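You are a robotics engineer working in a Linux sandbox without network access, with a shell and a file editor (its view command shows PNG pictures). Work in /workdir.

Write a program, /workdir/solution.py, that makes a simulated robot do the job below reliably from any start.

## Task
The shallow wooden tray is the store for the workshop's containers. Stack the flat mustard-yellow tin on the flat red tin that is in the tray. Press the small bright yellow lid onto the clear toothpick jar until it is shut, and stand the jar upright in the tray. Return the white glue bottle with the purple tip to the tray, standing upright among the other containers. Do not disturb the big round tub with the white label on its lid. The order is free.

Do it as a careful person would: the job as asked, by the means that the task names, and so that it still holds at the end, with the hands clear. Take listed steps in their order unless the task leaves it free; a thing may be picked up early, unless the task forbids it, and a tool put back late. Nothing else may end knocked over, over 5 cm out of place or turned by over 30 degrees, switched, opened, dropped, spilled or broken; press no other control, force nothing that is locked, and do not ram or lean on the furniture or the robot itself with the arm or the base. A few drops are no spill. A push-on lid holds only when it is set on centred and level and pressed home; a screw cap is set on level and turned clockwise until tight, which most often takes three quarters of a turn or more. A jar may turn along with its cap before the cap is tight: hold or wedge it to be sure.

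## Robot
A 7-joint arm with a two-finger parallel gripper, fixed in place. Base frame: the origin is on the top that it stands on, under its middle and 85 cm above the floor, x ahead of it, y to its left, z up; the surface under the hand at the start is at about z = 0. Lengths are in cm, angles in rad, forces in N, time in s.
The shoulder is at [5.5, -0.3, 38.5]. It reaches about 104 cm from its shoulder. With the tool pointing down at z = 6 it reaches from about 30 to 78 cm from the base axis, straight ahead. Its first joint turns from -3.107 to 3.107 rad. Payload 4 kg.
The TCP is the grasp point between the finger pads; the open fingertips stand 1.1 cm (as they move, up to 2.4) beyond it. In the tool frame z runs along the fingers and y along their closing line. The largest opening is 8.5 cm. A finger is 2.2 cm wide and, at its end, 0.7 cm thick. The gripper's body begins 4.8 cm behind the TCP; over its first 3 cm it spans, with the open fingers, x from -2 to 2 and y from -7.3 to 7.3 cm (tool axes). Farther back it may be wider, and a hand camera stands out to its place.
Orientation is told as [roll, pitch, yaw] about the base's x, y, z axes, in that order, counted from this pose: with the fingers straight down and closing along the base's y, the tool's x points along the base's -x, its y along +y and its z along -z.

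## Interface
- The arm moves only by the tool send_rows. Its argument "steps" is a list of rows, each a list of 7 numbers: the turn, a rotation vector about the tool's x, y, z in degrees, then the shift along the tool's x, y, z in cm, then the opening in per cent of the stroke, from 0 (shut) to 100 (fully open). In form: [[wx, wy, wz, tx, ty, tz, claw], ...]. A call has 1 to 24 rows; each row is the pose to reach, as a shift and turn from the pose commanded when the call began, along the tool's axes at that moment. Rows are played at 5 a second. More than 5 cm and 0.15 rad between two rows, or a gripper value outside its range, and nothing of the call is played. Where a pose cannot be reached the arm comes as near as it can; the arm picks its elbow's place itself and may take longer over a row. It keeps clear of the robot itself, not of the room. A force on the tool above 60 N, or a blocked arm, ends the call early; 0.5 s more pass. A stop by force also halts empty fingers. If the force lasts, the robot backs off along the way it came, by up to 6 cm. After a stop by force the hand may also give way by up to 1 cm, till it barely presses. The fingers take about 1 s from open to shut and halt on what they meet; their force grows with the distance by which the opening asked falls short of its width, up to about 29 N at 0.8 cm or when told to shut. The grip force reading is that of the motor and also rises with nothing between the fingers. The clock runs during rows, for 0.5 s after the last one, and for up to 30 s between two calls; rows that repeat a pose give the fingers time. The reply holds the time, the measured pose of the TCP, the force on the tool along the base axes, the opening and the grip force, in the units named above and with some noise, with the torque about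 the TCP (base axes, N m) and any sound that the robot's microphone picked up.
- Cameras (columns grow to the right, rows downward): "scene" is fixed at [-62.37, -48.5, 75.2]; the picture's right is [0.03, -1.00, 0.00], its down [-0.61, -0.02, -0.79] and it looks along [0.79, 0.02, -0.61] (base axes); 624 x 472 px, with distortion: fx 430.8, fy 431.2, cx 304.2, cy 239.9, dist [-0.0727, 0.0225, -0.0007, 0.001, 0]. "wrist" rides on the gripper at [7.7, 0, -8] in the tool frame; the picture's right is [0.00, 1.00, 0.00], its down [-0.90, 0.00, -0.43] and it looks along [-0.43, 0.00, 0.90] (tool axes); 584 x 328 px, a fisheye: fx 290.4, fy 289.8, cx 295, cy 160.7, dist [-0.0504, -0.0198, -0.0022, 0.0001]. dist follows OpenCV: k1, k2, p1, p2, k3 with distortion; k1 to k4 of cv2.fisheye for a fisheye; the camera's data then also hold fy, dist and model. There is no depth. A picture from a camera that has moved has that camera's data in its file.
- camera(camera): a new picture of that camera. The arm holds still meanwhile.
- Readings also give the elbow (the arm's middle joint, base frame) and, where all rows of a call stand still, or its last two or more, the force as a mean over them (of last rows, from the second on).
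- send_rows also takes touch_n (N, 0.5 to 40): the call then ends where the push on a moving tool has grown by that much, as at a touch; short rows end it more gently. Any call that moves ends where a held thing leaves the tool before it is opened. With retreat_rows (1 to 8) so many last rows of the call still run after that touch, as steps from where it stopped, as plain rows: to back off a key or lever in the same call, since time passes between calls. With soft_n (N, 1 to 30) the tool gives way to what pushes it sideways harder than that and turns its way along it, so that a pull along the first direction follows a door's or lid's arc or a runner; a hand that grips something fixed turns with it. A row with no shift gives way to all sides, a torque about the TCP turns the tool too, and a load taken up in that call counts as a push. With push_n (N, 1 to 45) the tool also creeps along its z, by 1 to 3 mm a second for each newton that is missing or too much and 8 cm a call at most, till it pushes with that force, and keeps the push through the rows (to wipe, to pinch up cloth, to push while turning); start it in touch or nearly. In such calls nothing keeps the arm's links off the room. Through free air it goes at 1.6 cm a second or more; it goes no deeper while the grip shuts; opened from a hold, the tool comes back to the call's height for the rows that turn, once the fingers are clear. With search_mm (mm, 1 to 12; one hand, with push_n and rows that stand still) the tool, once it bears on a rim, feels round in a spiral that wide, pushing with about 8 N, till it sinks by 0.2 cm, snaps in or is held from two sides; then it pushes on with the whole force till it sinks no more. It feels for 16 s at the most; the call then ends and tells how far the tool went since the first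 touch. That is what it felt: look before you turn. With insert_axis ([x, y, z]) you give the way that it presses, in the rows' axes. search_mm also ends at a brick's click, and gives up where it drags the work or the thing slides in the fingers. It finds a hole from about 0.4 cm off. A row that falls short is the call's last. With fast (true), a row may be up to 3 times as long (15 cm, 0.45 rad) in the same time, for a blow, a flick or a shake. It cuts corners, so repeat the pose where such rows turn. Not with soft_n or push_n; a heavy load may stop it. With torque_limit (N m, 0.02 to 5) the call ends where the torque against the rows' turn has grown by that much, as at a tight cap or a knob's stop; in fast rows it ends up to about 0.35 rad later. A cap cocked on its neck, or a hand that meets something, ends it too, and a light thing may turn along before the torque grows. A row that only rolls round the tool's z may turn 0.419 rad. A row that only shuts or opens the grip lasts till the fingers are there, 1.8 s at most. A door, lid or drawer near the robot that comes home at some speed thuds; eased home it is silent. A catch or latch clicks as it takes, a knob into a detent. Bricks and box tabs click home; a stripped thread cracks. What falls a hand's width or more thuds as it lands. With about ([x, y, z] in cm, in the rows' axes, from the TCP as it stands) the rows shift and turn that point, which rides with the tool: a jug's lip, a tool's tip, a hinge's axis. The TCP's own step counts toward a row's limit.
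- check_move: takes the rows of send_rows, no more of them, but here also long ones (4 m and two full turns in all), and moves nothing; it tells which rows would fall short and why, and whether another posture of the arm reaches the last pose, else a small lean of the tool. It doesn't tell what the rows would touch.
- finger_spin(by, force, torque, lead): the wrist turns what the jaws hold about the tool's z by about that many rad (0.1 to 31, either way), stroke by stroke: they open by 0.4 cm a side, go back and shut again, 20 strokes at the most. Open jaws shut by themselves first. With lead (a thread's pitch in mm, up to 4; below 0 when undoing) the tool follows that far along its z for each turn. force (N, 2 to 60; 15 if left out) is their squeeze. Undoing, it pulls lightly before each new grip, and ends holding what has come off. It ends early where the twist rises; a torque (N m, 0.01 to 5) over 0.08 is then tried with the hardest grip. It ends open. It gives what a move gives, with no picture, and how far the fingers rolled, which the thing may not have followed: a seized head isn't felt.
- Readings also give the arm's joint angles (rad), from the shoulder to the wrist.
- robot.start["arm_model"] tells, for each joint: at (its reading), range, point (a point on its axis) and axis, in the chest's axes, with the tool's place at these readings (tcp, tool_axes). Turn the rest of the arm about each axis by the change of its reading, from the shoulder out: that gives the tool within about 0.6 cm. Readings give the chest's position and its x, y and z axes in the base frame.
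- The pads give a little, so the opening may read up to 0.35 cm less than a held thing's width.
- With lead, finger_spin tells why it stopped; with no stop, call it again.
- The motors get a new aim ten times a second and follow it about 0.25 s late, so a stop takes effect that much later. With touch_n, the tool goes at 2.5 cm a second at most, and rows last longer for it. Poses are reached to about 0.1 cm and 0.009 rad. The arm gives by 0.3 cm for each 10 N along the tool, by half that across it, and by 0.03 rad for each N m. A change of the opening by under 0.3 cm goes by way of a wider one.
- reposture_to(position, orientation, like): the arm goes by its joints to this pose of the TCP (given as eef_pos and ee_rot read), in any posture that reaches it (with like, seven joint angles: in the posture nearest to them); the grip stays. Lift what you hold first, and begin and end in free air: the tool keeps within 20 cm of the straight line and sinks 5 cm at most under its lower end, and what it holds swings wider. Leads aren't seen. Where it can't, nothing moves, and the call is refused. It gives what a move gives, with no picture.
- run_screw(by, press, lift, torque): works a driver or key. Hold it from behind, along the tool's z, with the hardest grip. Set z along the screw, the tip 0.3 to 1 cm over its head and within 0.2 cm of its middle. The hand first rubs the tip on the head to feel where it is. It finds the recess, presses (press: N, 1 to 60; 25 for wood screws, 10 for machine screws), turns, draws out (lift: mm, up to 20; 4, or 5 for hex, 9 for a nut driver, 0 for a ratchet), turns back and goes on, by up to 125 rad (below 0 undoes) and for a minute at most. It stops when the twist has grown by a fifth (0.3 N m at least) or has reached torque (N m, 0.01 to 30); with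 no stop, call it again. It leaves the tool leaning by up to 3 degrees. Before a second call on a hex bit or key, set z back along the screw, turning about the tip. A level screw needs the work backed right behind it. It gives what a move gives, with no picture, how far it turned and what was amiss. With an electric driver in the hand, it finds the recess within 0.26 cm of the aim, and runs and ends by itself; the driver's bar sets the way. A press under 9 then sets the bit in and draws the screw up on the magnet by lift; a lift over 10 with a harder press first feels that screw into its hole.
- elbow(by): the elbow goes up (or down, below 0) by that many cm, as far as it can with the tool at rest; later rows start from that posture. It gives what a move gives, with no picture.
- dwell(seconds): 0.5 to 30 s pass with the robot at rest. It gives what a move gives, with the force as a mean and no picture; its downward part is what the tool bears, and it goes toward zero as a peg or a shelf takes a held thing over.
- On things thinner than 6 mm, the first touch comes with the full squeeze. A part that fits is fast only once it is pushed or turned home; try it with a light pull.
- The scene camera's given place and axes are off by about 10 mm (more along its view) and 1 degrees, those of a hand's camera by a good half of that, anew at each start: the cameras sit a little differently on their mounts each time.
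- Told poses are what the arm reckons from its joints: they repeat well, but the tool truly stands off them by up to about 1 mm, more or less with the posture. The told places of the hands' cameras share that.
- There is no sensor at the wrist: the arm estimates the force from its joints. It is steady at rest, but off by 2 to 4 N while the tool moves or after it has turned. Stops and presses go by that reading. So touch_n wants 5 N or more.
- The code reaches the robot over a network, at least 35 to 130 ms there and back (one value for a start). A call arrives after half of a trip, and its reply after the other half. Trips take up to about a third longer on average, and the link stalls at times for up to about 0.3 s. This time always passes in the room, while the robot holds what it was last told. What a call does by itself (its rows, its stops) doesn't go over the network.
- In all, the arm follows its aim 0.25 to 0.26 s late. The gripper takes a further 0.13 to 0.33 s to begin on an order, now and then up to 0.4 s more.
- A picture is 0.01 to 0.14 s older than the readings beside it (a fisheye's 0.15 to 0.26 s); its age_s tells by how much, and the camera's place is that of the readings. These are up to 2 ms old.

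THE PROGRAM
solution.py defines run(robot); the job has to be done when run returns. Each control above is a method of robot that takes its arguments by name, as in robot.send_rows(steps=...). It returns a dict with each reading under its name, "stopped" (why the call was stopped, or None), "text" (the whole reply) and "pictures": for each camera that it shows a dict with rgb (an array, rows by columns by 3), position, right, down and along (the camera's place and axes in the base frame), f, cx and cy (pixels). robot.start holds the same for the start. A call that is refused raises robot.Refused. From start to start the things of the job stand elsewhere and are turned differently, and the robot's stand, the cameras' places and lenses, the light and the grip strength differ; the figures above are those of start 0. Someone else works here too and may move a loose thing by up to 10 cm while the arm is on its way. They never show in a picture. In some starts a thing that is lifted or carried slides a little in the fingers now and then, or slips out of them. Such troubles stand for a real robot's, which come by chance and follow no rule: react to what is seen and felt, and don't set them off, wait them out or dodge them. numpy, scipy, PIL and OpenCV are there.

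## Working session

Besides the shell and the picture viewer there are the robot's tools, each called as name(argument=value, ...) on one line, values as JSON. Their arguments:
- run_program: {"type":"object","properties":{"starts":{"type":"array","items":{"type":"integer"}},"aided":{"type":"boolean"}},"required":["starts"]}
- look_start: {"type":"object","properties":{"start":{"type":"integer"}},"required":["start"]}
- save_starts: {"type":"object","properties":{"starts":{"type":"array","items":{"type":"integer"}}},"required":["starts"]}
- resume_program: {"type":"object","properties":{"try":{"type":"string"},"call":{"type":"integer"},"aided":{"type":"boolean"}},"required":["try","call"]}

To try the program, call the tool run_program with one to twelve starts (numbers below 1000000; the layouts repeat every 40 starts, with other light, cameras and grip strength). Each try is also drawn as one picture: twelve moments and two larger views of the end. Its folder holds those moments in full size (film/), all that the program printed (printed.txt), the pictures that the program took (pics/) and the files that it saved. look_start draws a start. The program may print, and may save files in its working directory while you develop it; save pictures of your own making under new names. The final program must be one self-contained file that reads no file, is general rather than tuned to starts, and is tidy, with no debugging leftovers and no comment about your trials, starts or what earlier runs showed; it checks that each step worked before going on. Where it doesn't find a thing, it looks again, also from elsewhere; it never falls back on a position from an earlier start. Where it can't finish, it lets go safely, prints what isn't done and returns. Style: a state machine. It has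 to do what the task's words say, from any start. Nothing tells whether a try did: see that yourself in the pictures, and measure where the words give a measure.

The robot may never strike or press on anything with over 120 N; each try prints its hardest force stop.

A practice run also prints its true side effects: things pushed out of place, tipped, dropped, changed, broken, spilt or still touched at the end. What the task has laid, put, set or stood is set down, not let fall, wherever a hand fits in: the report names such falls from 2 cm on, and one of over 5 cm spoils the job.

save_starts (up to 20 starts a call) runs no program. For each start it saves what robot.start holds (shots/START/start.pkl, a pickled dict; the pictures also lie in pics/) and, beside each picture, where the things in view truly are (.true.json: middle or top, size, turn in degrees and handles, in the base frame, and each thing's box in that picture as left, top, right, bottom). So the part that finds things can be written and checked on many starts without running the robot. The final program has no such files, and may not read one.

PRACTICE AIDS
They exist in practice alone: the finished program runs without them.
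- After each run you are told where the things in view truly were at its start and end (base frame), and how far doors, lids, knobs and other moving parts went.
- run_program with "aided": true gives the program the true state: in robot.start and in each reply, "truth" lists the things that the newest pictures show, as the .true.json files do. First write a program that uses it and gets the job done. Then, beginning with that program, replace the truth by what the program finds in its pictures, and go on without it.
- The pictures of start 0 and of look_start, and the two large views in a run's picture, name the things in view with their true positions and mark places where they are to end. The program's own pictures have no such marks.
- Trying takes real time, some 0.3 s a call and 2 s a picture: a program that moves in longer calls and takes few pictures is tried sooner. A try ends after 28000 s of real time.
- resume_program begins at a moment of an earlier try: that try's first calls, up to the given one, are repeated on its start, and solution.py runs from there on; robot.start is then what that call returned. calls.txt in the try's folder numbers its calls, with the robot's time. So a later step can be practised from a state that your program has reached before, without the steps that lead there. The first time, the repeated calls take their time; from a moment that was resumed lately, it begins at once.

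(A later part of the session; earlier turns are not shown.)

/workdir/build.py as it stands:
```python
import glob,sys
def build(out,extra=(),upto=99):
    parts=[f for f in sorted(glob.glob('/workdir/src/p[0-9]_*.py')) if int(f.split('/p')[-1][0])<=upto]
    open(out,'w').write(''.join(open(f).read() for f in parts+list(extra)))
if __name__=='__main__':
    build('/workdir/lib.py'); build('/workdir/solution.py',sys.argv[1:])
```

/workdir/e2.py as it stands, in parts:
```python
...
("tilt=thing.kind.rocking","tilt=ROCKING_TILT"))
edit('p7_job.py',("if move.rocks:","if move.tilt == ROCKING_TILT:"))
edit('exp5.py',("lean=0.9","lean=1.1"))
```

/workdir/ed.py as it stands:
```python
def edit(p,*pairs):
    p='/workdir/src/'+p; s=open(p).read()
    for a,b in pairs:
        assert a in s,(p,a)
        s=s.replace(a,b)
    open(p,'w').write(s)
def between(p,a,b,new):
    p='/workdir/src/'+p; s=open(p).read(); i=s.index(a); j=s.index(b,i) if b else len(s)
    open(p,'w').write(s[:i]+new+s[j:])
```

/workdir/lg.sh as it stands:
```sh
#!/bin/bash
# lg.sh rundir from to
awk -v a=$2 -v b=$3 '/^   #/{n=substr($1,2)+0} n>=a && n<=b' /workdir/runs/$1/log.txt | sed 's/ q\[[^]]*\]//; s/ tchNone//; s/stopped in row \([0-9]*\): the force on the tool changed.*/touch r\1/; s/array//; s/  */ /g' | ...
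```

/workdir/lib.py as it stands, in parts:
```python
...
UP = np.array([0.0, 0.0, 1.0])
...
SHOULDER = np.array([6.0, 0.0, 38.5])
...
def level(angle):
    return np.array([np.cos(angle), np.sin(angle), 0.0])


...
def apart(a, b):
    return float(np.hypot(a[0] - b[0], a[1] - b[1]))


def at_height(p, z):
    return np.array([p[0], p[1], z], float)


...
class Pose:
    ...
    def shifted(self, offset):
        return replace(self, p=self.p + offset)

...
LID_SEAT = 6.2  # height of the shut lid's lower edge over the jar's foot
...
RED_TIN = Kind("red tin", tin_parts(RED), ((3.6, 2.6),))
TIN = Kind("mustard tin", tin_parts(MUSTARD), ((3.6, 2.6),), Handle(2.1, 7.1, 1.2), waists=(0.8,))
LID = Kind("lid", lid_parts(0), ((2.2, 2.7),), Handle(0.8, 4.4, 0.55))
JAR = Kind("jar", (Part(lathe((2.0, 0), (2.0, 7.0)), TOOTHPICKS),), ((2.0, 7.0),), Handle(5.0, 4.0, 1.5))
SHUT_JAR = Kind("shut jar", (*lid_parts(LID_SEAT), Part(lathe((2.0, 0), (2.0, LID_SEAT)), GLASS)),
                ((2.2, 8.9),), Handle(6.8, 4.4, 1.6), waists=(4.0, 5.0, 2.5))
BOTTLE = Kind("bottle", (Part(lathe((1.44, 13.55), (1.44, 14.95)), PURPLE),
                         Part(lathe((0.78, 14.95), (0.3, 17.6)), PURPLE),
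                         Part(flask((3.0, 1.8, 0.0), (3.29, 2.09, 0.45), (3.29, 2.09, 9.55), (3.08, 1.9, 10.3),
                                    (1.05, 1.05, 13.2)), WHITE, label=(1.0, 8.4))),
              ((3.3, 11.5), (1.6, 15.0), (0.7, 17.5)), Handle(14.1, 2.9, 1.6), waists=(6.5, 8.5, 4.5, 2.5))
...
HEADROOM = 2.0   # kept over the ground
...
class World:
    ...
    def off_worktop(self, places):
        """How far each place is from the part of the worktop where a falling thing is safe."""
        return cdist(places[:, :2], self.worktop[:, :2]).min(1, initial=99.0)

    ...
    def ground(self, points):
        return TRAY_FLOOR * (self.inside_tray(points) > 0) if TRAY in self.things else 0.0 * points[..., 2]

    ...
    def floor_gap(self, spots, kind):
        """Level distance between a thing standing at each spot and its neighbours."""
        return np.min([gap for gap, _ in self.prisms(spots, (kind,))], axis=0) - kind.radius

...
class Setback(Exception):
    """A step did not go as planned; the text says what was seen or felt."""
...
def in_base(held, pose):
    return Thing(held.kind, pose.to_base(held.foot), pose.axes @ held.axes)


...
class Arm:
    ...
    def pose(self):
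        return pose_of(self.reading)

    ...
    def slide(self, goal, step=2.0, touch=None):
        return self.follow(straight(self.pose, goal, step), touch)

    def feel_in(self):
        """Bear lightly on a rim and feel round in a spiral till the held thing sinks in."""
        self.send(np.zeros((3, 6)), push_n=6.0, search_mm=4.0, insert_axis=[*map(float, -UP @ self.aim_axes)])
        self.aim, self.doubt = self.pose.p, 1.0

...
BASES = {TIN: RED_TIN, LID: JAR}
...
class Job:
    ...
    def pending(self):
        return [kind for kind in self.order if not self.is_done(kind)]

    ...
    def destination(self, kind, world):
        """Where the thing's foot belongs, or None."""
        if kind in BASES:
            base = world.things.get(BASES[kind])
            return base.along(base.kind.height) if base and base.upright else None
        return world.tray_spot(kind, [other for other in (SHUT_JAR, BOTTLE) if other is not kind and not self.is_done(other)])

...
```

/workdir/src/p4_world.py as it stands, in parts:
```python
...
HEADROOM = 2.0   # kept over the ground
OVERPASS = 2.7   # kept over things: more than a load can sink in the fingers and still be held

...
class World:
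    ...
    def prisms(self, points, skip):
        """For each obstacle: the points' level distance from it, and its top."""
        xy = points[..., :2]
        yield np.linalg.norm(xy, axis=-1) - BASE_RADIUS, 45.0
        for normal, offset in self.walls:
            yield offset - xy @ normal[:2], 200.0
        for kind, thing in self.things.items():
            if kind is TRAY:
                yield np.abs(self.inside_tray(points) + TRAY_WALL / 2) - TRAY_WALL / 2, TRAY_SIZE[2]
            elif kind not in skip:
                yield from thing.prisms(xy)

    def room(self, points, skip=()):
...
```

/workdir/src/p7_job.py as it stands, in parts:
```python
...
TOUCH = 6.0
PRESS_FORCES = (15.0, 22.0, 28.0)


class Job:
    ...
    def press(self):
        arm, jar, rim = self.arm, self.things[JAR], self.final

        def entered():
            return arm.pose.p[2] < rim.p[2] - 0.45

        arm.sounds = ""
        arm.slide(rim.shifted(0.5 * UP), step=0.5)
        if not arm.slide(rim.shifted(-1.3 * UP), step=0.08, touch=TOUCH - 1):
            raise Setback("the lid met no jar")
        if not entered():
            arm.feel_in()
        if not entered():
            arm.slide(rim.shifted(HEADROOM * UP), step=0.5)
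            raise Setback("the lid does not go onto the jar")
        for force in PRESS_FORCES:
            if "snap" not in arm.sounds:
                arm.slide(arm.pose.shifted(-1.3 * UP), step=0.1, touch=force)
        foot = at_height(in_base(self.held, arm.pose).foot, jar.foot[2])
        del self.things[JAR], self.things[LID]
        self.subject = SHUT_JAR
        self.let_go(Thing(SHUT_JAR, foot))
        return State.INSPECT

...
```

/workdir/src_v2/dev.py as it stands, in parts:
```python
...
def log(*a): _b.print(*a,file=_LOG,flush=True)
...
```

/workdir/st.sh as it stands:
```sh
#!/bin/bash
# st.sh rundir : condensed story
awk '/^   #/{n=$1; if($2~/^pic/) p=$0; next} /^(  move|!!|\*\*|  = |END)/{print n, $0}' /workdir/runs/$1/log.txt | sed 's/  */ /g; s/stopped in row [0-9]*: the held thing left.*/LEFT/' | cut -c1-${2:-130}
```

```bash
cd /workdir && for d in runs/01[89]_* runs/02*; do [ -f $d/log.txt ] && echo "$(basename $d) presses=$(grep -c '^PRESS' $d/log.txt) snaps=$(grep -c 'snap' $d/log.txt)"; done | awk '{k=$2" "$3; c[k]++; n[k]=n[k]" "$1} END{for(k in c) print k,c[k], (c[k]<8? n[k]:"")}'; grep -A7 '^PRESS' runs/019_start110/log.txt | sed 's/ q\[[^]]*\]//' | cut -c1-170; cat summ.py
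```

```text
presses=2 snaps=1 1  024_start127
presses=0 snaps=0 7  020_start116 021_start116 021_start123 021_start125 022_start123 022_start125 023_start126
presses=1 snaps=1 37 
presses=1 snaps=2 1  025_start129
PRESS lid
   #95 t155 n5 tchNone p[ 16.11 -22.88  10.2 ] l-0.10 r-0.00 F[-0.7, 0.3, -2.4] w4.38 f34  
   #96 t158 n24 tch5.0 p[ 16.04 -22.94   9.65] l-0.10 r-0.00 F[-0.9, -0.7, 1.6] w4.38 f34  stopped in row 11: the force on the tool changed by as much as was asked; the c
   #97 t164 n3 tchSEARCH p[ 15.92 -22.61   9.06] l-0.10 r-0.00 F[-2.2, -0.4, 2.6] w4.38 f34  stopped in row 3: it sank and bears again, or is held from two sides; the com
   #98 t166 n13 tch15.0 p[ 15.84 -22.61   8.82] l-0.10 r0.00 F[-0.7, -0.1, 2.4] w4.38 f33 snap stopped in row 9: the force on the tool changed by as much as was asked; th
   #99 t168 n3 tchNone p[ 15.92 -22.6    8.85] l-0.10 r-0.00 F[0.0, -0.1, 0.3] w6.68 f0  
   #100 t170 n5 tchNone p[ 15.94 -22.59  12.28] l-0.10 r-0.00 F[1.0, 0.6, -1.4] w6.68 f0  
INSPECT shut jar
import sys,glob,re
for d in sorted(glob.glob(f'/workdir/runs/{sys.argv[1]}_*'),key=lambda d:int(d.split('start')[-1])):
    L=open(d+'/log.txt').read().splitlines(); n=0; out=[]; st=''; pr=0
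    for l in L:
        m=re.match(r'\s+#(\d+)',l)
        if m: n=m.group(1)
        if re.match(r'[A-Z_]+ ',l): st=l
        if st.startswith('PRESS') and 'tch' in l and 'tchNone' not in l: pr+=1
        if l.startswith(('!!','**','END')) : out.append(f'#{n} {l[:130]}')
    print(d.split('/')[-1],f'presses {pr}',out[-1]); 
    for o in out[:-1][:int(sys.argv[2]) if len(sys.argv)>2 else 8]: print('     ',o)
```

```bash
cd /workdir && python - <<'E'
from ed import *
between('p7_job.py',"""        def entered():""","""        foot = at_height(in_base(self.held, arm.pose).foot, jar.foot[2])""",
"""        def sunk():
            return rim.p[2] - arm.pose.p[2]

        arm.sounds = ""
        arm.slide(rim.shifted(0.5 * UP), step=0.5)
        if not arm.slide(rim.shifted(-1.3 * UP), step=0.08, touch=TOUCH - 1):
            raise Setback("the lid met no jar")
        if sunk() < LID_ENTRY:
            arm.feel_in()
        for force in PRESS_FORCES:
            if sunk() >= LID_ENTRY and "snap" not in arm.sounds:
                arm.slide(arm.pose.shifted(-1.3 * UP), step=0.1, touch=force)
        if "snap" not in arm.sounds and sunk() < JAR.height - LID_SEAT:
            arm.slide(rim.shifted(HEADROOM * UP), step=0.5)
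            raise Setback("the lid does not go home on the jar")
""")
edit('p7_job.py',("""PRESS_FORCES = (15.0, 22.0, 28.0)
""","""PRESS_FORCES = (15.0, 22.0, 28.0)
LID_ENTRY = 0.45  # a lid that has sunk this far is round the jar's rim, not on top of it
"""))
E
head -40 src/exp1.py src/exp2.py src/exp3.py src/exp4.py | cut -c1-220
```

```text
==> src/exp1.py <==

def run(robot):
    j=_CUR['job']=Job(_Robot(robot)); a=j.arm
    j.survey(); T=j.things; _CUR['state']='exp'
    # side views
    for k,z,d in ((LID,1.4,11),(BOTTLE,15,14)):
        t=at_height(T[k].foot,z)
        for lean in (0.0,-0.3,-0.55,-0.75) if k is LID else (0.5,0.9,1.2,1.5):
            for roll in np.radians((0,40,-40,80,-80,120,-120,150,-150)):
                p=view_pose(t,d+(3 if k is LID else 0),azimuth(t)+roll,lean,0.0); P=p.to_base(hand_points(8.5))
                if reach_margin(p)>0.5 and P[:,2].min()>0.6 and j.world.room(P)>1:
                    try: j.travel(p); j.subject=k; a.look(); break
                    except Setback as e: log(e)
    # repeatability
    g=Pose(at_height(T[JAR].foot,16),azimuth(T[JAR].foot),0.); j.travel(g); R=a.aim; c=a.pose.p.copy(); c0=c.copy(); r=robot
    def mv(d,n=1,hold=2,**k):
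        nonlocal c
        d=np.array(d,float); rows=[[0,0,0,*((d*(i+1)/n)@R),100] for i in range(n)]; rows+=hold*[rows[-1]]
        o=r.send_rows(steps=np.array(rows).tolist(),**k); c=c+d; log('MV',d,n,hold,k,'err',np.array(o['eef_pos'])-c,o['ee_rot'])
    for i in range(3): mv([0,0,0])
    for i in range(6): mv([0,0,-0.3])
    for i in range(4): mv([0.05,0,0])
    for i in range(4): mv([0,0.05,0])
    for i in range(4): mv([0.01,0,0])
    for i in range(4): mv([0,0,2],4); mv([0,0,-2],10)
    for i in range(3): mv([0,0,2],4); mv([0,0,-2],10,0,touch_n=14)
    _pk.dump(_SHOTS,open('shots.pkl','wb'))

==> src/exp2.py <==

def run(robot):
    a=Arm(robot); a.claw=0.
    s=a.pose; top=at_height(s.p,10.0); X,Y=level(s.heading),level(s.heading+np.pi/2)
    for x,y in [(.1,0),(-.1,0),(0,.15),(0,-.15),(.2,0),(-.2,0),(0,.25),(0,-.25),(.3,0.1),(0,0)]:
        g=Pose(top+x*X+y*Y,s.heading,s.lean); a.slide(g)
        t=a.slide(g.shifted(-1.5*UP),step=0.08,touch=5); z0=a.pose.p[2]; t0=a.reading['clock']
        if z0>9.2: a.send(np.zeros((3,6)),push_n=6,search_mm=4,insert_axis=list(map(float,-UP@a.aim_axes)))
        d=a.pose.p-top; r=robot.camera(camera='wrist'); T={t['name']:t for t in r['truth']}
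        log(x,y,round(z0,2),np.array([d@X,d@Y,a.pose.p[2]]),round(a.reading['clock']-t0,1),a.sounds,a.width,*[(T[n]['centre'],T[n]['tilt']) for n in('toothpick jar','toothpick jar lid') if n in T],'|',a.reading['stopped'
        if a.sounds: break
        a.aim=a.pose.p; a.doubt=1; top=at_height(a.pose.p,10.0) if a.pose.p[2]<9.2 else top
        a.slide(Pose(at_height(a.pose.p,10.0),s.heading,s.lean),step=0.5)

==> src/exp3.py <==

# ---- collect pictures of fallen things
def run(robot):
    j=_CUR['job']=Job(_Robot(robot)); arm=j.arm; W=j.world
    rng=np.random.default_rng(int(abs(robot.start['eef_pos'][0]*1000+robot.start['pictures']['wrist']['f']*977)))
    def until(state,stop):
        while state not in stop: state=getattr(j,state.name.lower())()
        return state
    def take(kind):
        j.subject=kind; j.move=j.plan(j.things[kind]); until(State.APPROACH,[State.CARRY])
    def drop(kind):
        take(kind); tray=j.things[TRAY]
        intray=rng.random()<0.55
        place=tray.to_base([rng.uniform(-13,13),rng.uniform(-9,9),0]) if intray else W.free_spots(in_base(j.held,arm.pose))[rng.integers(6)]
        for _ in range(40):
            lean=rng.uniform(0.25,0.7)*rng.choice([-1,1]) if kind in (BOTTLE,SHUT_JAR) else rng.uniform(-0.9,1.3)
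            p=Pose(at_height(place,1.0),azimuth(place)+rng.uniform(-2,2),arm.pose.lean+lean)
            p=overhead(W,p,j.held,arm.width); pts=p.to_base(np.vstack([hand_points(8.5),j.held.points]))
            p=p.shifted((max(2.5-pts[:,2].min(),0)+rng.uniform(0,3 if kind is not LID else 6))*UP)
            if reach_margin(p)>1 and W.room(p.to_base(hand_points(8.5)),(kind,))>1: break
        j.travel(p); j.held=None; arm.grip(jaw_opening(arm.width)); arm.wait(3.0); del j.things[kind]; arm.rise(6)
        _CUR['state']='find'; j.look_at(place,40,azimuth(place))
        T=_TRUTH[JAR if kind is SHUT_JAR else kind]; c=np.array(T['centre']); log('DROP',kind.name,intray,round(lean,2),T)
        W.note(Thing(kind,at_height(c,max(T['foot_top_z'][1]-kind.height,0) if kind is not BOTTLE else -6))); _CUR['state']='fallen'
        c=c+np.append(rng.normal(0,1.5,2),0)
        for r,d in ((0.2,26),(-1.2,22),(1.5,22)): j.look_at(c,d,azimuth(c)+r)
    try:
        until(State.SURVEY,[State.CHOOSE])
        if rng.random()<0.5:
            drop(LID)
        else:
            j.subject=LID; j.move=j.plan(j.things[LID]); until(State.APPROACH,[State.CHOOSE]); drop(SHUT_JAR)
        drop(TIN); drop(BOTTLE)
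    except Exception as e: log('ABORT',repr(e))
    finally: _pk.dump(_SHOTS,open('shots.pkl','wb')); log('END')

==> src/exp4.py <==

# ---- practice: let go of the load somewhere on the way
def _setup(j,robot):
    rng=np.random.default_rng(int(abs(robot.start['eef_pos'][0]*1000+robot.start['pictures']['wrist']['f']*977)))
    plan={k:rng.uniform(2,26 if k is BOTTLE else 15) for k in STEPS if rng.random()<{BOTTLE:.9,SHUT_JAR:.2}.get(k,.6)}
    arm=j.arm; follow=arm.follow
    def f(poses,touch=None):
        k=j.held and j.held.kind
        if _CUR['state']=='carry' and k in plan and j.move.home and not touch:
            near=[i for i,p in enumerate(poses) if apart(p.p,j.final.p)<plan[k]]
            if near:
                del plan[k]; i=near[0]; follow(poses[:i+1]); claw=arm.claw; p=arm.pose; q=p
                if k is BOTTLE and j.world.inside_tray(p.p)<-9:
                    q=replace(p.shifted(1.0*UP),lean=p.lean+rng.choice([-.45,.45])); follow([q])
                log('** DROP',k.name,j.things[TRAY].to_local(in_base(j.held,arm.pose).foot),round(q.lean-p.lean,2))
                arm.grip(jaw_opening(arm.width,1.4)); arm.wait(1.0); arm.grip(claw*FULL_OPEN/100)
                raise Setback('left the tool')
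        return follow(poses,touch)
    arm.follow=f
```

```bash
cd /workdir && cat > src/exp6.py <<'E'

# ---- practice: make the belief wrong, as if a thing had been moved meanwhile
def _setup(j,robot):
    rng=np.random.default_rng(int(abs(robot.start['eef_pos'][0]*1000+robot.start['pictures']['wrist']['f']*977)))
    todo={k:int(rng.integers(3)) for k in (TIN,LID,SHUT_JAR,BOTTLE)}; bases={RED_TIN:rng.random()<.4,JAR:True}; ghost={}
    def shifted(t):
        for _ in range(200):
            g=replace(t,foot=t.foot+rng.uniform(1.5,10)*level(rng.uniform(0,7)))
            if j.world.floor_gap(g.foot[None],t.kind)[0]>(0.5 if t.kind is RED_TIN else 2.5) and j.world.off_worktop(g.foot[None])[0]<3 and j.world.ground(g.foot)==j.world.ground(t.foot) and apart(g.foot,SHOULDER)<76: return g
        return t
    choose,carry,rec=j.choose,j.carry,j.recognise
    def ch():
        k=next(iter(j.pending()),None)
        if k in todo and k in j.things and j.things[k].upright:
            g=shifted(j.things[k]); log('** GHOST',k.name,g.foot-j.things[k].foot,todo[k]); j.things[k]=g; ghost[k]=[todo.pop(k),g]
        return choose()
    def ca():
        k=BASES.get(j.move.kind)
        if j.move.home and bases.pop(k,False):
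            g=shifted(j.things[k]); log('** GHOST',k.name,g.foot-j.things[k].foot); j.things[k]=g; j.move=replace(j.move,spot=j.destination(j.move.kind,j.world))
        return carry()
    def re(kind,views,near=None):
        if kind in ghost and ghost[kind][0]>0 and kind is j.subject: ghost[kind][0]-=1; return ghost[kind][1]
        return rec(kind,views,near)
    j.choose,j.carry,j.recognise=ch,ca,re
E
python build.py src/dev.py src/exp6.py && python -c "import solution"
```

```text
(no output)
```

run_program(starts=[132,133,134,135,136,137], aided=true)

```text
start 132: the program ran to its end; ended at 425 s after 273 calls; force stops 0; side effects: none; picture: runs/026_start132/film.png
truly, at the start (base frame, cm): wax tin middle [19.8, -19.8, 1.2], turned -45.0 degrees; stain tin middle [42.1, -22.3, 1.6], turned -45.0 degrees; toothpick jar middle [31.1, -8.5, 3.5], turned -45.0 degrees; parts tray top [40.3, -30.4, 0.4], turned -45.0 degrees; glue bottle middle [54.6, -62.1, 8.8], turned 136.0 degrees; wood filler tub middle [33.9, -33.2, 4.8], turned -45.0 degrees; lid middle [33.9, -33.2, 9.2], turned -45.0 degrees; wax tin lid middle [19.8, -19.8, 2.2], turned -45.0 degrees; parts tray middle [40.3, -30.4, 2.0], turned -45.0 degrees; stain tin lid middle [42.1, -22.3, 2.5], turned -45.0 degrees
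truly, at the end (base frame, cm): wax tin middle [42.1, -22.2, 4.2], turned -84.0 degrees; stain tin middle [42.1, -22.3, 1.6], turned -45.0 degrees; toothpick jar middle [43.6, -34.6, 3.9], turned 21.0 degrees; parts tray top [40.3, -30.4, 0.4], turned -45.0 degrees; glue bottle middle [47.7, -28.7, 9.1], turned 154.0 degrees; wood filler tub middle [33.9, -33.2, 4.8], turned -45.0 degrees; toothpick jar lid middle [43.6, -34.6, 7.9], turned -129.0 degrees; lid middle [33.9, -33.2, 9.2], turned -45.0 degrees; wax tin lid middle [42.1, -22.2, 5.1], turned -84.0 degrees; toothpick middle [45.1, -34.6, 3.9], turned 164.0 degrees; toothpick middle [43.6, -35.5, 3.9], turned -132.0 degrees; toothpick middle [43.3, -35.7, 3.9], turned 6.0 degrees; stain tin lid middle [42.1, -22.3, 2.5], turned -45.0 degrees; parts tray middle [40.3, -30.4, 2.0], turned -45.0 degrees
truly, parts that move: left low cupboard door turns from 0 (shut) to 108 (open) degrees: 0 at the start, 0 to 0 on the way, 0 at the end
grasp: the mustard tin is not between the fingers
carry: stopped in row 10: the held thing left the tool; the commanded pose is now the measured one
approach: the lid is 7.2 cm from where it was
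carry: no way is found to set the lid down
The lid has slid by 0.4 cm in the fingers.
carry: the lid needs a fresh grip
The lid has slid by 0.3 cm in the fingers.
The jar stands 4 cm from where it was.
approach: the shut jar is 9.6 cm from where it was
approach: the bottle is 7.0 cm from where it was

start 133: the program ran to its end; ended at 441 s after 273 calls; force stops 0; side effects: none; picture: runs/026_start133/film.png
truly, at the start (base frame, cm): wax tin middle [16.3, -23.3, 1.2], turned -45.0 degrees; stain tin middle [38.5, -25.8, 1.6], turned -45.0 degrees; toothpick jar middle [27.6, -12.0, 3.5], turned -45.0 degrees; parts tray top [36.8, -33.9, 0.4], turned -45.0 degrees; glue bottle middle [35.5, -57.3, 8.8], turned 143.0 degrees; wood filler tub middle [30.4, -36.8, 4.8], turned -45.0 degrees; lid middle [30.4, -36.8, 9.2], turned -45.0 degrees; parts tray middle [36.8, -33.9, 2.0], turned -45.0 degrees; stain tin lid middle [38.5, -25.8, 2.5], turned -45.0 degrees; wax tin lid middle [16.3, -23.3, 2.2], turned -45.0 degrees; toothpick middle [27.5, -13.3, 3.5], turned -45.0 degrees; toothpick middle [28.3, -13.2, 3.5], turned 97.0 degrees; toothpick middle [27.8, -13.1, 3.6], turned 81.0 degrees; toothpick middle [26.9, -13.1, 3.5], turned -168.0 degrees; toothpick middle [27.3, -12.9, 3.5], turned -77.0 degrees; toothpick middle [28.7, -12.9, 3.6], turned -138.0 degrees
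truly, at the end (base frame, cm): toothpick jar middle [40.1, -37.8, 3.9], turned -36.0 degrees; parts tray top [36.8, -33.9, 0.4], turned -45.0 degrees; glue bottle middle [44.1, -32.3, 9.1], turned 166.0 degrees; wood filler tub middle [30.4, -36.8, 4.8], turned -45.0 degrees; toothpick jar lid middle [40.1, -37.8, 7.9], turned 34.0 degrees; lid middle [30.4, -36.8, 9.2], turned -45.0 degrees; wax tin lid middle [38.5, -25.7, 5.1], turned -65.0 degrees; stain tin lid middle [38.5, -25.8, 2.5], turned -45.0 degrees; parts tray middle [36.8, -33.9, 2.0], turned -45.0 degrees
approach: the fingers met something on the way down to the mustard tin
carry: stopped in row 9: the held thing left the tool; the commanded pose is now the measured one
carry: stopped in row 7: the held thing left the tool; the commanded pose is now the measured one
grasp: stopped in row 7: the held thing left the tool; the commanded pose is now the measured one
The mustard tin has slid by 0.3 cm in the fingers.
approach: the lid is 4.4 cm from where it was
approach: the shut jar is 7.7 cm from where it was
approach: the bottle is 9.1 cm from where it was

start 134: the program ran to its end; ended at 375 s after 231 calls; force stops 0; side effects: none; picture: runs/026_start134/film.png
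truly, at the start (base frame, cm): wax tin middle [19.8, -19.8, 1.2], turned -45.0 degrees; stain tin middle [42.1, -22.3, 1.6], turned -45.0 degrees; toothpick jar middle [31.1, -8.5, 3.5], turned -45.0 degrees; parts tray top [40.3, -30.4, 0.4], turned -45.0 degrees; glue bottle middle [51.5, -61.7, 8.8], turned 5.0 degrees; wood filler tub middle [33.9, -33.2, 4.8], turned -45.0 degrees; stain tin lid middle [42.1, -22.3, 2.5], turned -45.0 degrees; toothpick middle [30.7, -7.4, 3.5], turned 18.0 degrees; toothpick middle [30.4, -9.6, 3.5], turned -168.0 degrees; toothpick middle [30.4, -7.7, 3.6], turned 34.0 degrees; toothpick middle [30.2, -8.2, 3.6], turned 159.0 degrees; toothpick middle [30.3, -7.9, 3.5], turned 143.0 degrees; lid middle [33.9, -33.2, 9.2], turned -45.0 degrees; parts tray middle [40.3, -30.4, 2.0], turned -45.0 degrees; toothpick jar lid middle [63.6, -39.6, 1.4], turned -45.0 degrees
truly, at the end (base frame, cm): wax tin middle [42.1, -22.4, 4.2], turned 19.0 degrees; stain tin middle [42.1, -22.3, 1.6], turned -45.0 degrees; toothpick jar middle [43.6, -34.7, 3.9], turned 21.0 degrees; glue bottle middle [47.6, -28.7, 9.1], turned 24.0 degrees; wood filler tub middle [33.9, -33.2, 4.8], turned -45.0 degrees; lid middle [33.9, -33.2, 9.2], turned -45.0 degrees; toothpick jar lid middle [43.6, -34.7, 7.9], turned 38.0 degrees; wax tin lid middle [42.1, -22.4, 5.1], turned 19.0 degrees; parts tray middle [40.3, -30.4, 2.0], turned -45.0 degrees; stain tin lid middle [42.1, -22.3, 2.5], turned -45.0 degrees
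truly, parts that move: left low cupboard door turns from 0 (shut) to 108 (open) degrees: 0 at the start, 0 to 0 on the way, 0 at the end
approach: the mustard tin is 6.7 cm from where it was
grasp: the lid is not between the fingers
carry: the jar is not seen where it was
set_down: the lid met something on the way down
grasp: the shut jar is not between the fingers
The shut jar has slid by 0.2 cm in the fingers.
approach: the bottle is 8.1 cm from where it was

start 135: the program ran to its end; ended at 317 s after 193 calls; force stops 0; side effects: none; picture: runs/026_start135/film.png
truly, at the start (base frame, cm): wax tin middle [5.0, -28.0, 1.2], turned -90.0 degrees; stain tin middle [19.0, -45.5, 1.6], turned -90.0 degrees; toothpick jar middle [21.0, -28.0, 3.5], turned -90.0 degrees; parts tray top [12.0, -50.0, 0.4], turned -90.0 degrees; glue bottle middle [4.5, -74.5, 8.8], turned -42.0 degrees; wood filler tub middle [5.5, -47.5, 4.8], turned -90.0 degrees; lid middle [5.5, -47.5, 9.2], turned -90.0 degrees; stain tin lid middle [19.0, -45.5, 2.5], turned -90.0 degrees; parts tray middle [12.0, -50.0, 2.0], turned -90.0 degrees; wax tin lid middle [5.0, -28.0, 2.2], turned -90.0 degrees
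truly, at the end (base frame, cm): wax tin middle [19.1, -45.5, 4.2], turned -112.0 degrees; stain tin middle [19.0, -45.5, 1.6], turned -90.0 degrees; toothpick jar middle [11.2, -55.3, 3.9], turned -26.0 degrees; glue bottle middle [18.2, -54.0, 9.1], turned -28.0 degrees; wood filler tub middle [5.5, -47.5, 4.8], turned -90.0 degrees; lid middle [5.5, -47.5, 9.2], turned -90.0 degrees; toothpick jar lid middle [11.2, -55.3, 7.9], turned 3.0 degrees; wax tin lid middle [19.1, -45.5, 5.1], turned -112.0 degrees; parts tray middle [12.0, -50.0, 2.0], turned -90.0 degrees; stain tin lid middle [19.0, -45.5, 2.5], turned -90.0 degrees
approach: the mustard tin is 4.9 cm from where it was
approach: the lid is 2.0 cm from where it was
approach: the shut jar is 9.2 cm from where it was
approach: the fingers met something on the way down to the bottle

start 136: the program ran to its end; ended at 371 s after 230 calls; force stops 0; side effects: none; picture: runs/026_start136/film.png
truly, at the start (base frame, cm): wax tin middle [0.0, -23.0, 1.2], turned -90.0 degrees; stain tin middle [14.0, -40.5, 1.6], turned -90.0 degrees; toothpick jar middle [16.0, -23.0, 3.5], turned -90.0 degrees; glue bottle middle [14.8, -82.1, 8.8], turned 2.0 degrees; wood filler tub middle [0.5, -42.5, 4.8], turned -90.0 degrees; lid middle [0.5, -42.5, 9.2], turned -90.0 degrees; parts tray middle [7.0, -45.0, 2.0], turned -90.0 degrees; stain tin lid middle [14.0, -40.5, 2.5], turned -90.0 degrees; wax tin lid middle [0.0, -23.0, 2.2], turned -90.0 degrees; toothpick middle [15.7, -24.4, 3.5], turned 52.0 degrees; toothpick middle [15.1, -23.9, 3.5], turned -90.0 degrees; toothpick middle [14.7, -23.3, 3.5], turned 147.0 degrees; toothpick middle [15.2, -22.9, 3.6], turned -105.0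 degrees; toothpick middle [15.7, -23.0, 3.4], turned 130.0 degrees; toothpick middle [15.5, -22.2, 3.6], turned 114.0 degrees; toothpick middle [15.6, -21.7, 3.6], turned 5.0 degrees
truly, at the end (base frame, cm): wax tin middle [14.0, -40.6, 4.2], turned -114.0 degrees; stain tin middle [14.0, -40.5, 1.6], turned -90.0 degrees; toothpick jar middle [6.3, -50.2, 3.9], turned -73.0 degrees; glue bottle middle [13.1, -49.0, 9.1], turned 5.0 degrees; wood filler tub middle [0.5, -42.5, 4.8], turned -90.0 degrees; lid middle [0.5, -42.5, 9.2], turned -90.0 degrees; toothpick jar lid middle [6.3, -50.2, 7.9], turned 80.0 degrees; wax tin lid middle [14.0, -40.6, 5.1], turned -114.0 degrees; parts tray middle [7.0, -45.0, 2.0], turned -90.0 degrees; stain tin lid middle [14.0, -40.5, 2.5], turned -90.0 degrees
grasp: the mustard tin is not between the fingers
grasp: the lid is not between the fingers
carry: the jar is not seen where it was
The lid has slid by 0.1 cm in the fingers.
set_down: the lid met something on the way down
The jar stands 7 cm from where it was.
grasp: the shut jar is not between the fingers
approach: the bottle is 9.5 cm from where it was

start 137: the program ran to its end; ended at 321 s after 208 calls; force stops 0; side effects: none; picture: runs/026_start137/film.png
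truly, at the start (base frame, cm): wax tin middle [0.0, -28.0, 1.2], turned -90.0 degrees; stain tin middle [14.0, -45.5, 1.6], turned -90.0 degrees; toothpick jar middle [16.0, -28.0, 3.5], turned -90.0 degrees; glue bottle middle [12.0, -83.3, 8.8], turned -16.0 degrees; wood filler tub middle [0.5, -47.5, 4.8], turned -90.0 degrees; lid middle [0.5, -47.5, 9.2], turned -90.0 degrees; stain tin lid middle [14.0, -45.5, 2.5], turned -90.0 degrees; parts tray middle [7.0, -50.0, 2.0], turned -90.0 degrees; wax tin lid middle [0.0, -28.0, 2.2], turned -90.0 degrees; toothpick jar lid middle [17.0, -73.0, 1.4], turned -90.0 degrees
truly, at the end (base frame, cm): wax tin middle [14.0, -45.6, 4.2], turned -97.0 degrees; stain tin middle [14.0, -45.5, 1.6], turned -90.0 degrees; toothpick jar middle [7.0, -55.0, 3.9], turned -76.0 degrees; glue bottle middle [13.9, -54.2, 9.1], turned -12.0 degrees; wood filler tub middle [0.5, -47.5, 4.8], turned -90.0 degrees; lid middle [0.5, -47.5, 9.2], turned -90.0 degrees; toothpick jar lid middle [7.0, -55.0, 7.9], turned 2.0 degrees; wax tin lid middle [14.0, -45.6, 5.1], turned -97.0 degrees; parts tray middle [7.0, -50.0, 2.0], turned -90.0 degrees; stain tin lid middle [14.0, -45.5, 2.5], turned -90.0 degrees
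grasp: the mustard tin is not between the fingers
approach: the lid is 6.0 cm from where it was
carry: the jar is not seen where it was
approach: the shut jar is 2.4 cm from where it was
approach: the bottle is 8.4 cm from where it was
```

```bash
cd /workdir && for s in 132 133; do echo == $s; ./st.sh 026_start$s 120 | head -48; done
```

```text
== 132
#16 = tray [ 40.48 -30.37 0. ] tilt0.00 err[0.18 0.03] tub [ 34.04 -33.3 0.4 ] tilt0.00 err[ 0.14 -0.1 ] red tin [ 42.25
#16 ** GHOST mustard tin [-0.14 8.51 0. ] 2
#16 move mustard tin h2.1 w7.1 o8.5 l-0.3 r0.17 -> [ 42.25 -22.28 3. ] tilt0.0 homeTrue
#23 = mustard tin [ 19.6 -11.27 0. ] tilt0.00 err[-0.2 8.53]
#24 !! grasp: the mustard tin is not between the fingers
#31 = mustard tin [ 19.96 -19.94 0. ] tilt0.00 err[ 0.16 -0.14]
#31 move mustard tin h2.1 w7.1 o8.5 l-0.1 r-0.35 -> [ 42.25 -22.28 3. ] tilt0.0 homeTrue
#39 = mustard tin [ 19.97 -19.84 0. ] tilt0.00 err[ 0.17 -0.04]
#45 !! carry: LEFT
#53 = mustard tin [ 27.94 -19.16 0. ] tilt0.00 err[0.14 0.04]
#59 move mustard tin h2.1 w7.1 o8.5 l0.0 r0.35 -> [ 42.25 -22.28 3. ] tilt0.0 homeTrue
#66 = mustard tin [ 27.85 -19.13 0. ] tilt0.00 err[0.05 0.07]
#76 = red tin [ 42.26 -22.34 0.4 ] tilt0.00 err[ 0.16 -0.04]
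#83 = mustard tin [ 42.33 -22.22 3. ] tilt0.00 err[ 0.23 -0.02]
#83 ** GHOST lid [6.84 0.71 0. ] 1
#83 move lid h0.8 w4.4 o6.6 l0.1 r0.00 -> [31.33 -8.2 7. ] tilt0.0 homeTrue
#88 !! approach: the lid is 7.2 cm from where it was
#94 = lid [ 63.85 -39.65 0. ] tilt0.00 err[ 0.25 -0.05]
#94 move lid h0.8 w4.4 o6.6 l0.0 r-1.05 -> [31.33 -8.2 7. ] tilt0.0 homeTrue
#103 = lid [ 63.88 -39.66 0. ] tilt0.00 err[ 0.28 -0.06]
#108 ** GHOST jar [-4.42 1.3 0. ]
#108 !! carry: no way is found to set the lid down
#110 = jar [26.9 -6.9 0. ] tilt0.00 err[-4.2 1.6]
#117 = lid [ 64.04 -39.58 0. ] tilt0.00 err[0.14 0.02]
#117 move lid h0.8 w4.4 o6.6 l-0.1 r1.22 -> [26.9 -6.9 7. ] tilt0.0 homeTrue
#126 = lid [ 64.03 -39.57 0. ] tilt0.00 err[0.13 0.03]
#144 ** true slide lid [ 0.23 0.04 -0.32] tilt 0
#144 !! The lid has slid by 0.4 cm in the fingers.
#144 !! carry: the lid needs a fresh grip
#147 ** true slide lid [ 0.14 0.07 -0.35] tilt 0
#149 ** true slide lid [ 0.19 0.17 -0.35] tilt 0
#151 ** true slide lid [ 0.22 0.15 -0.34] tilt 0
#151 !! The lid has slid by 0.3 cm in the fingers.
#151 = jar [26.9 -6.9 0. ] tilt0.00 err[-4.2 1.6]
#154 ** true slide lid [ 0.25 0.13 -0.34] tilt 0
#154 = jar [26.9 -6.9 0. ] tilt0.00 err[-4.2 1.6]
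#163 !! The jar stands 4 cm from where it was.
#163 = lid [48.46 -6.42 0. ] tilt0.00 err[ 0.16 -0.02]
#163 move lid h0.8 w4.4 o6.6 l0.0 r-0.35 -> [30.79 -8.4 7. ] tilt0.0 homeTrue
#172 = lid [48.5 -6.44 0. ] tilt0.00 err[ 0.2 -0.04]
#182 = jar [31.28 -8.45 0. ] tilt0.00 err[0.18 0.05]
#191 = shut jar [31.27 -8.43 0. ] tilt0.00 err[0.17 0.07]
#191 ** GHOST shut jar [-4.48 -8.31 0. ] 1
#191 move shut jar h6.8 w4.4 o6.6 l0.0 r0.00 -> [ 43.59 -34.48 0.4 ] tilt0.0 homeTrue
#196 !! approach: the shut jar is 9.6 cm from where it was
#202 = shut jar [31.29 -8.44 0. ] tilt0.00 err[0.19 0.06]
#202 move shut jar h6.8 w4.4 o6.6 l0.0 r-1.05 -> [ 43.59 -34.48 0.4 ] tilt0.0 homeTrue
#209 = shut jar [31.3 -8.43 0. ] tilt0.00 err[0.2 0.07]
== 133
#16 = tray [ 36.88 -34.01 0. ] tilt0.00 err[ 0.08 -0.11] tub [ 30.47 -36.87 0.4 ] tilt0.00 err[ 0.07 -0.07] red tin [ 38
#16 ** GHOST mustard tin [ 4.88 -3.02 0. ] 2
#16 move mustard tin h2.1 w7.1 o8.5 l0.0 r-0.52 -> [ 38.72 -25.93 3. ] tilt0.0 homeTrue
#23 !! approach: the fingers met something on the way down to the mustard tin
#29 = mustard tin [ 16.41 -23.38 0. ] tilt0.00 err[ 0.11 -0.08]
#35 move mustard tin h2.1 w7.1 o8.5 l0.0 r0.00 -> [ 38.72 -25.93 3. ] tilt0.0 homeTrue
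#42 = mustard tin [ 16.49 -23.35 0. ] tilt0.00 err[ 0.19 -0.05]
#48 !! carry: LEFT
#56 = mustard tin [ 22.21 -22.42 0. ] tilt0.00 err[ 0.21 -0.12]
#70 move mustard tin h2.1 w7.1 o8.5 l0.0 r-0.70 -> [ 38.72 -25.93 3. ] tilt0.0 homeTrue
#77 = mustard tin [ 22.31 -22.4 0. ] tilt0.00 err[ 0.31 -0.1 ]
#83 !! carry: LEFT
#91 = mustard tin [ 24.63 -22.06 0. ] tilt0.00 err[ 0.23 -0.06]
#97 move mustard tin h2.1 w7.1 o8.5 l0.0 r-0.87 -> [ 38.72 -25.93 3. ] tilt0.0 homeTrue
#104 = mustard tin [ 24.7 -22.12 0. ] tilt0.00 err[ 0.3 -0.12]
#109 !! grasp: LEFT
#117 = mustard tin [ 25.37 -22.2 0. ] tilt0.00 err[ 0.87 -0.2 ]
#123 move mustard tin h2.1 w7.1 o8.5 l0.0 r0.17 -> [ 38.72 -25.93 3. ] tilt0.0 homeTrue
#130 = mustard tin [ 25.39 -22.12 0. ] tilt0.00 err[ 0.19 -0.02]
#137 !! The mustard tin has slid by 0.3 cm in the fingers.
#137 = red tin [ 38.72 -25.93 0.4 ] tilt0.00 err[ 0.22 -0.13]
#141 = red tin [ 38.79 -25.94 0.4 ] tilt0.00 err[ 0.29 -0.14]
#148 = mustard tin [ 38.71 -25.8 3. ] tilt0.00 err[ 2.11 -4.9 ]
#148 ** GHOST lid [ 2.31 -3.21 0. ] 0
#148 move lid h0.8 w4.4 o6.6 l0.1 r0.00 -> [ 27.17 -11.94 7. ] tilt0.0 homeTrue
#151 ** moved mustard tin [36.6, -20.9, 6.3] [38.5, -25.7, 4.2] 0
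#151 !! approach: the lid is 4.4 cm from where it was
#157 = lid [ 60.18 -43.17 0. ] tilt0.00 err[ 0.08 -0.07]
#157 move lid h0.8 w4.4 o6.6 l-0.1 r-1.05 -> [ 27.17 -11.94 7. ] tilt0.0 homeTrue
#166 = lid [ 60.18 -43.23 0. ] tilt0.00 err[ 0.08 -0.13]
#171 ** GHOST jar [2.92 3.19 0. ]
#183 ** true slide lid [-0.16 -0.03 0.15] tilt 1
#183 = jar [ 27.7 -12.16 0. ] tilt0.00 err[ 0.1 -0.16]
#185 ** true slide lid [-0.2 -0.02 0.13] tilt 1
#186 = jar [ 27.77 -12.11 0. ] tilt0.00 err[ 0.17 -0.11]
#196 = shut jar [ 28.1 -12.21 0. ] tilt0.00 err[ 0.2 -0.11]
#196 ** GHOST shut jar [-7.63 0.89 0. ] 0
#196 move shut jar h6.8 w4.4 o6.6 l-0.3 r0.00 -> [ 40.25 -37.86 0.4 ] tilt0.0 homeTrue
#199 !! approach: the shut jar is 7.7 cm from where it was
#205 = shut jar [ 28.09 -12.21 0. ] tilt0.00 err[ 0.19 -0.11]
#205 move shut jar h6.8 w4.4 o6.6 l0.0 r0.00 -> [ 40.25 -37.86 0.4 ] tilt0.0 homeTrue
#212 = shut jar [ 28.07 -12.17 0. ] tilt0.00 err[ 0.17 -0.07]
#232 = shut jar [ 40.23 -37.89 0.4 ] tilt0.00 err[ 0.13 -0.09]
#232 ** GHOST bottle [ 8.84 -1.84 0. ] 0
#232 move bottle h14.1 w2.9 o5.1 l0.0 r-0.52 -> [ 44.25 -32.23 0.4 ] tilt0.0 homeTrue
#235 !! approach: the bottle is 9.1 cm from where it was
#241 = bottle [ 35.6 -57.35 0. ] tilt0.00 err[ 0.1 -0.05]
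#241 move bottle h14.1 w2.9 o5.1 l0.0 r0.00 -> [ 44.25 -32.23 0.4 ] tilt0.0 homeTrue
```

```bash
cd /workdir && for s in 134 136; do echo == $s; ./st.sh 026_start$s 120 | sed -n '/GHOST lid/,/GHOST bottle/p'; done
```

```text
== 134
#50 ** GHOST lid [-1.12 3.82 0. ] 2
#50 move lid h0.8 w4.4 o6.6 l0.0 r-0.70 -> [31.14 -8.43 7. ] tilt0.0 homeTrue
#59 = lid [ 62.94 -35.97 0. ] tilt0.00 err[-0.66 3.63]
#60 !! grasp: the lid is not between the fingers
#66 = lid [ 63.75 -39.72 0. ] tilt0.00 err[ 0.15 -0.12]
#66 move lid h0.8 w4.4 o6.6 l0.0 r0.00 -> [31.14 -8.43 7. ] tilt0.0 homeTrue
#75 = lid [ 63.77 -39.69 0. ] tilt0.00 err[ 0.17 -0.09]
#80 ** GHOST jar [ 6.34 -0.42 0. ]
#88 !! carry: the jar is not seen where it was
#90 = jar [37.48 -8.84 0. ] tilt0.00 err[ 6.38 -0.34]
#92 !! set_down: the lid met something on the way down
#96 = jar [37.48 -8.84 0. ] tilt0.00 err[ 6.38 -0.34]
#104 = lid [48.35 -6.51 -0. ] tilt0.00 err[ 0.05 -0.11]
#116 = jar [31.13 -8.57 0. ] tilt0.00 err[ 0.03 -0.07]
#116 move lid h0.8 w4.4 o6.6 l0.0 r-0.35 -> [31.13 -8.57 7. ] tilt0.0 homeTrue
#127 = lid [48.37 -6.53 -0. ] tilt0.00 err[ 0.07 -0.13]
#137 = jar [31.19 -8.58 0. ] tilt0.00 err[ 0.09 -0.08]
#146 = shut jar [31.21 -8.58 0. ] tilt0.00 err[ 0.01 -0.08]
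#146 ** GHOST shut jar [0.19 6.84 0. ] 2
#146 move shut jar h6.8 w4.4 o6.6 l0.0 r0.00 -> [ 43.54 -34.6 0.4 ] tilt0.0 homeTrue
#153 = shut jar [31.41 -1.74 0. ] tilt0.00 err[0.21 6.76]
#154 !! grasp: the shut jar is not between the fingers
#160 = shut jar [31.28 -8.66 0. ] tilt0.00 err[ 0.08 -0.16]
#160 move shut jar h6.8 w4.4 o6.6 l0.0 r-1.05 -> [ 43.54 -34.6 0.4 ] tilt0.0 homeTrue
#167 = shut jar [31.2 -8.61 0. ] tilt0.00 err[ 0. -0.11]
#179 !! The shut jar has slid by 0.2 cm in the fingers.
#188 = shut jar [ 43.69 -34.78 0.4 ] tilt0.00 err[ 0.09 -0.08]
#188 ** GHOST bottle [-2.36 7.76 0. ] 1
== 136
#54 ** GHOST lid [4.53 4.72 0. ] 2
#54 move lid h0.8 w4.4 o6.6 l-0.1 r0.00 -> [ 16.18 -22.82 7. ] tilt0.0 homeTrue
#63 = lid [ 21.46 -63.56 0. ] tilt0.00 err[4.46 4.44]
#64 !! grasp: the lid is not between the fingers
#70 = lid [ 16.89 -68. 0. ] tilt0.00 err[-0.11 -0. ]
#70 move lid h0.8 w4.4 o6.6 l0.0 r-1.22 -> [ 16.18 -22.82 7. ] tilt0.0 homeTrue
#79 = lid [ 16.88 -67.97 0. ] tilt0.00 err[-0.12 0.03]
#84 ** GHOST jar [ 2.16 -6.51 0. ]
#93 !! carry: the jar is not seen where it was
#95 = jar [ 18.34 -29.33 0. ] tilt0.00 err[ 2.34 -6.33]
#97 !! The lid has slid by 0.1 cm in the fingers.
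#97 !! set_down: the lid met something on the way down
#101 = jar [ 18.34 -29.33 0. ] tilt0.00 err[ 2.34 -6.33]
#109 !! The jar stands 7 cm from where it was.
#109 = lid [ 28.96 -34.79 0. ] tilt0.00 err[-0.04 0.01]
#116 move lid h0.8 w4.4 o6.6 l-0.1 r-1.39 -> [ 15.69 -22.62 7. ] tilt0.0 homeTrue
#125 = lid [ 28.99 -34.73 0. ] tilt0.00 err[-0.01 0.07]
#136 = jar [ 16.01 -22.93 0. ] tilt0.00 err[0.01 0.07]
#146 = shut jar [ 16.06 -22.93 0. ] tilt0.00 err[-0.04 0.07]
#146 ** GHOST shut jar [-7.24 -5.99 0. ] 2
#146 move shut jar h6.8 w4.4 o6.6 l0.0 r0.00 -> [ 6.26 -50.02 0.4 ] tilt0.0 homeTrue
#153 = shut jar [ 8.82 -28.92 0. ] tilt0.00 err[-7.28 -5.92]
#154 !! grasp: the shut jar is not between the fingers
#160 = shut jar [ 16.15 -22.87 0. ] tilt0.00 err[0.05 0.13]
#160 move shut jar h6.8 w4.4 o6.6 l-0.1 r0.00 -> [ 6.26 -50.02 0.4 ] tilt0.0 homeTrue
#167 = shut jar [ 16.06 -22.92 0. ] tilt0.00 err[-0.04 0.08]
#187 = shut jar [ 6.26 -50.07 0.4 ] tilt0.00 err[-0.04 0.13]
#187 ** GHOST bottle [-2.63 9.11 0. ] 0
```

```bash
cd /workdir && ./lg.sh 026_start133 42 48 | grep -v "rec "; echo ...; ./lg.sh 026_start133 77 83| grep -v "rec "; echo ...;  ./lg.sh 026_start133 104 112| grep -v "rec "; echo ...; ./lg.sh 026_start133 130 141| grep -v "rec "
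```

```text
 #42 t74 n6 tch8.0 p[ 16.44 -23.33 2.54] l0.00 r-0.00 F[3.4, 0.8, -0.4] w8.53 f0 
 = mustard tin [ 16.49 -23.35 0. ] tilt0.00 err[ 0.19 -0.05]
GRASP mustard tin
 #43 pic17 [16.3, -23.3, 1.2] tilt 0
 #44 t76 n3 p[ 16.47 -23.32 2.54] l0.00 r-0.00 F[2.6, 0.4, 0.8] w7.21 f31 
 #46 pic18 [16.4, -23.3, 1.2] tilt 0
 #47 t79 n6 p[ 16.43 -23.33 4.5 ] l0.00 r-0.00 F[1.1, 1.0, -1.3] w7.21 f31 
CARRY mustard tin
 #48 t82 n10 p[ 25.67 -22.48 8.22] l0.00 r-0.27 F[1.8, 0.3, 0.0] w5.92 f0 stopped in row 9: the held thing left the tool; the commanded pose is now th
!! carry: stopped in row 9: the held thing left the tool; the commanded pose is now the measured one
RECOVER mustard tin
...
 #77 t132 n6 tch8.0 p[ 22.34 -22.42 2.54] l-0.00 r-0.70 F[1.1, 1.0, 0.5] w8.53 f0 
 = mustard tin [ 22.31 -22.4 0. ] tilt0.00 err[ 0.31 -0.1 ]
GRASP mustard tin
 #78 pic31 [22.0, -22.3, 1.2] tilt 0
 #79 t134 n3 p[ 22.29 -22.37 2.56] l0.00 r-0.70 F[0.1, 2.1, -1.7] w7.16 f31 
 #81 pic32 [22.1, -22.3, 1.2] tilt 0
 #82 t137 n7 p[ 22.28 -22.4 4.54] l0.00 r-0.70 F[0.9, 2.0, -2.0] w7.16 f31 
CARRY mustard tin
 #83 t139 n14 p[ 28.2 -21.97 9.33] l0.01 r-0.66 F[0.0, 0.3, -1.3] w5.92 f0 stopped in row 7: the held thing left the tool; the commanded pose is now t
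!! carry: stopped in row 7: the held thing left the tool; the commanded pose is now the measured one
RECOVER mustard tin
...
 #104 t173 n6 tch8.0 p[ 24.66 -22.12 2.54] l0.00 r-0.87 F[1.4, 0.9, 2.4] w8.53 f0 
 = mustard tin [ 24.7 -22.12 0. ] tilt0.00 err[ 0.3 -0.12]
GRASP mustard tin
 #105 pic41 [24.4, -22.0, 1.2] tilt 0
 #106 t174 n3 p[ 24.7 -22.04 2.57] l-0.00 r-0.87 F[0.7, 1.5, 2.7] w7.21 f31 
 #108 pic42 [24.5, -22.0, 1.2] tilt 0
 #109 t178 n7 p[ 24.72 -22.03 4.57] l-0.01 r-0.87 F[-0.3, 1.3, -0.6] w5.92 f0 stopped in row 7: the held thing left the tool; the commanded pose is no
!! grasp: stopped in row 7: the held thing left the tool; the commanded pose is now the measured one
RECOVER mustard tin
 #110 t180 n3 p[ 24.72 -22.02 4.57] l-0.01 r-0.87 F[-0.7, 1.2, -0.5] w8.53 f0 
 #111 t182 n10 p[ 24.71 -21.99 16.59] l-0.00 r-0.87 F[0.2, 1.6, 0.0] w8.53 f0 
INSPECT mustard tin
 #112 t185 n10 p[ 23.94 -27.82 31.82] l-0.00 r-0.74 F[-0.3, 1.2, -0.7] w8.53 f0 
...
 #130 t212 n6 tch8.0 p[ 25.41 -22.07 2.46] l0.00 r0.17 F[0.9, 1.6, -1.1] w8.53 f0 
 = mustard tin [ 25.39 -22.12 0. ] tilt0.00 err[ 0.19 -0.02]
GRASP mustard tin
 #131 pic51 [25.2, -22.1, 1.2] tilt 0
 #132 t214 n3 p[ 25.48 -22.14 2.61] l0.00 r0.17 F[-0.1, -0.9, 1.3] w7.21 f31 
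 #134 pic52 [25.2, -22.0, 1.2] tilt 0
 #135 t217 n6 p[ 25.55 -22.15 4.66] l0.00 r0.17 F[-1.7, -0.7, -1.6] w7.21 f31 
CARRY mustard tin
 #136 t221 n14 p[ 36.85 -21.32 7.94] l0.00 r-0.59 F[-1.5, 0.5, -3.7] w7.21 f30 
 #137 pic53 [36.7, -21.1, 6.5] tilt 0
!! The mustard tin has slid by 0.3 cm in the fingers.
 = red tin [ 38.72 -25.93 0.4 ] tilt0.00 err[ 0.22 -0.13]
CARRY mustard tin
 #138 t223 ELBOW 2.7 [36.21 -7.11 66.91]->[ 34.08 -10.01 68.2 ] p[ 36.87 -21.33 7.99] 
 #139 t224 n5 p[ 36.77 -21.06 7.78] l0.03 r-0.59 F[-1.5, -0.3, -2.6] w7.21 f31 
 #140 pic54 [36.6, -20.9, 6.3] tilt 2
 #141 t226 n8 p[ 38.73 -25.85 9.12] l0.04 r-0.53 F[0.9, 0.6, -2.9] w7.21 f31 
 = red tin [ 38.79 -25.94 0.4 ] tilt0.00 err[ 0.29 -0.14]
SET_DOWN mustard tin
```

```bash
cd /workdir && python - <<'E'
from ed import *
edit('p4_world.py',("""                yield from thing.prisms(xy)
""","""                yield from ((gap - STRAY * (kind in self.unsure), top) for gap, top in thing.prisms(xy))
"""),("""OVERPASS = 2.7 ""","""STRAY = 10.0     # kept round the last place of a thing that has gone from there
OVERPASS = 2.7 """))
E
python build.py src/dev.py src/exp6.py && python -c "import solution" && sed -n 1,14p src/p4_world.py
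```

```text
# ---------------------------------------------------------------------------
# What is known of the room, and how much room the hand has in it
# ---------------------------------------------------------------------------

BASE_RADIUS = 15.5
ELBOW_GAP, FOREARM_RADIUS = 13.0, 6.0
HEADROOM = 2.0   # kept over the ground
STRAY = 10.0     # kept round the last place of a thing that has gone from there
OVERPASS = 2.7   # kept over things: more than a load can sink in the fingers and still be held


def hand_boxes(opening):
```

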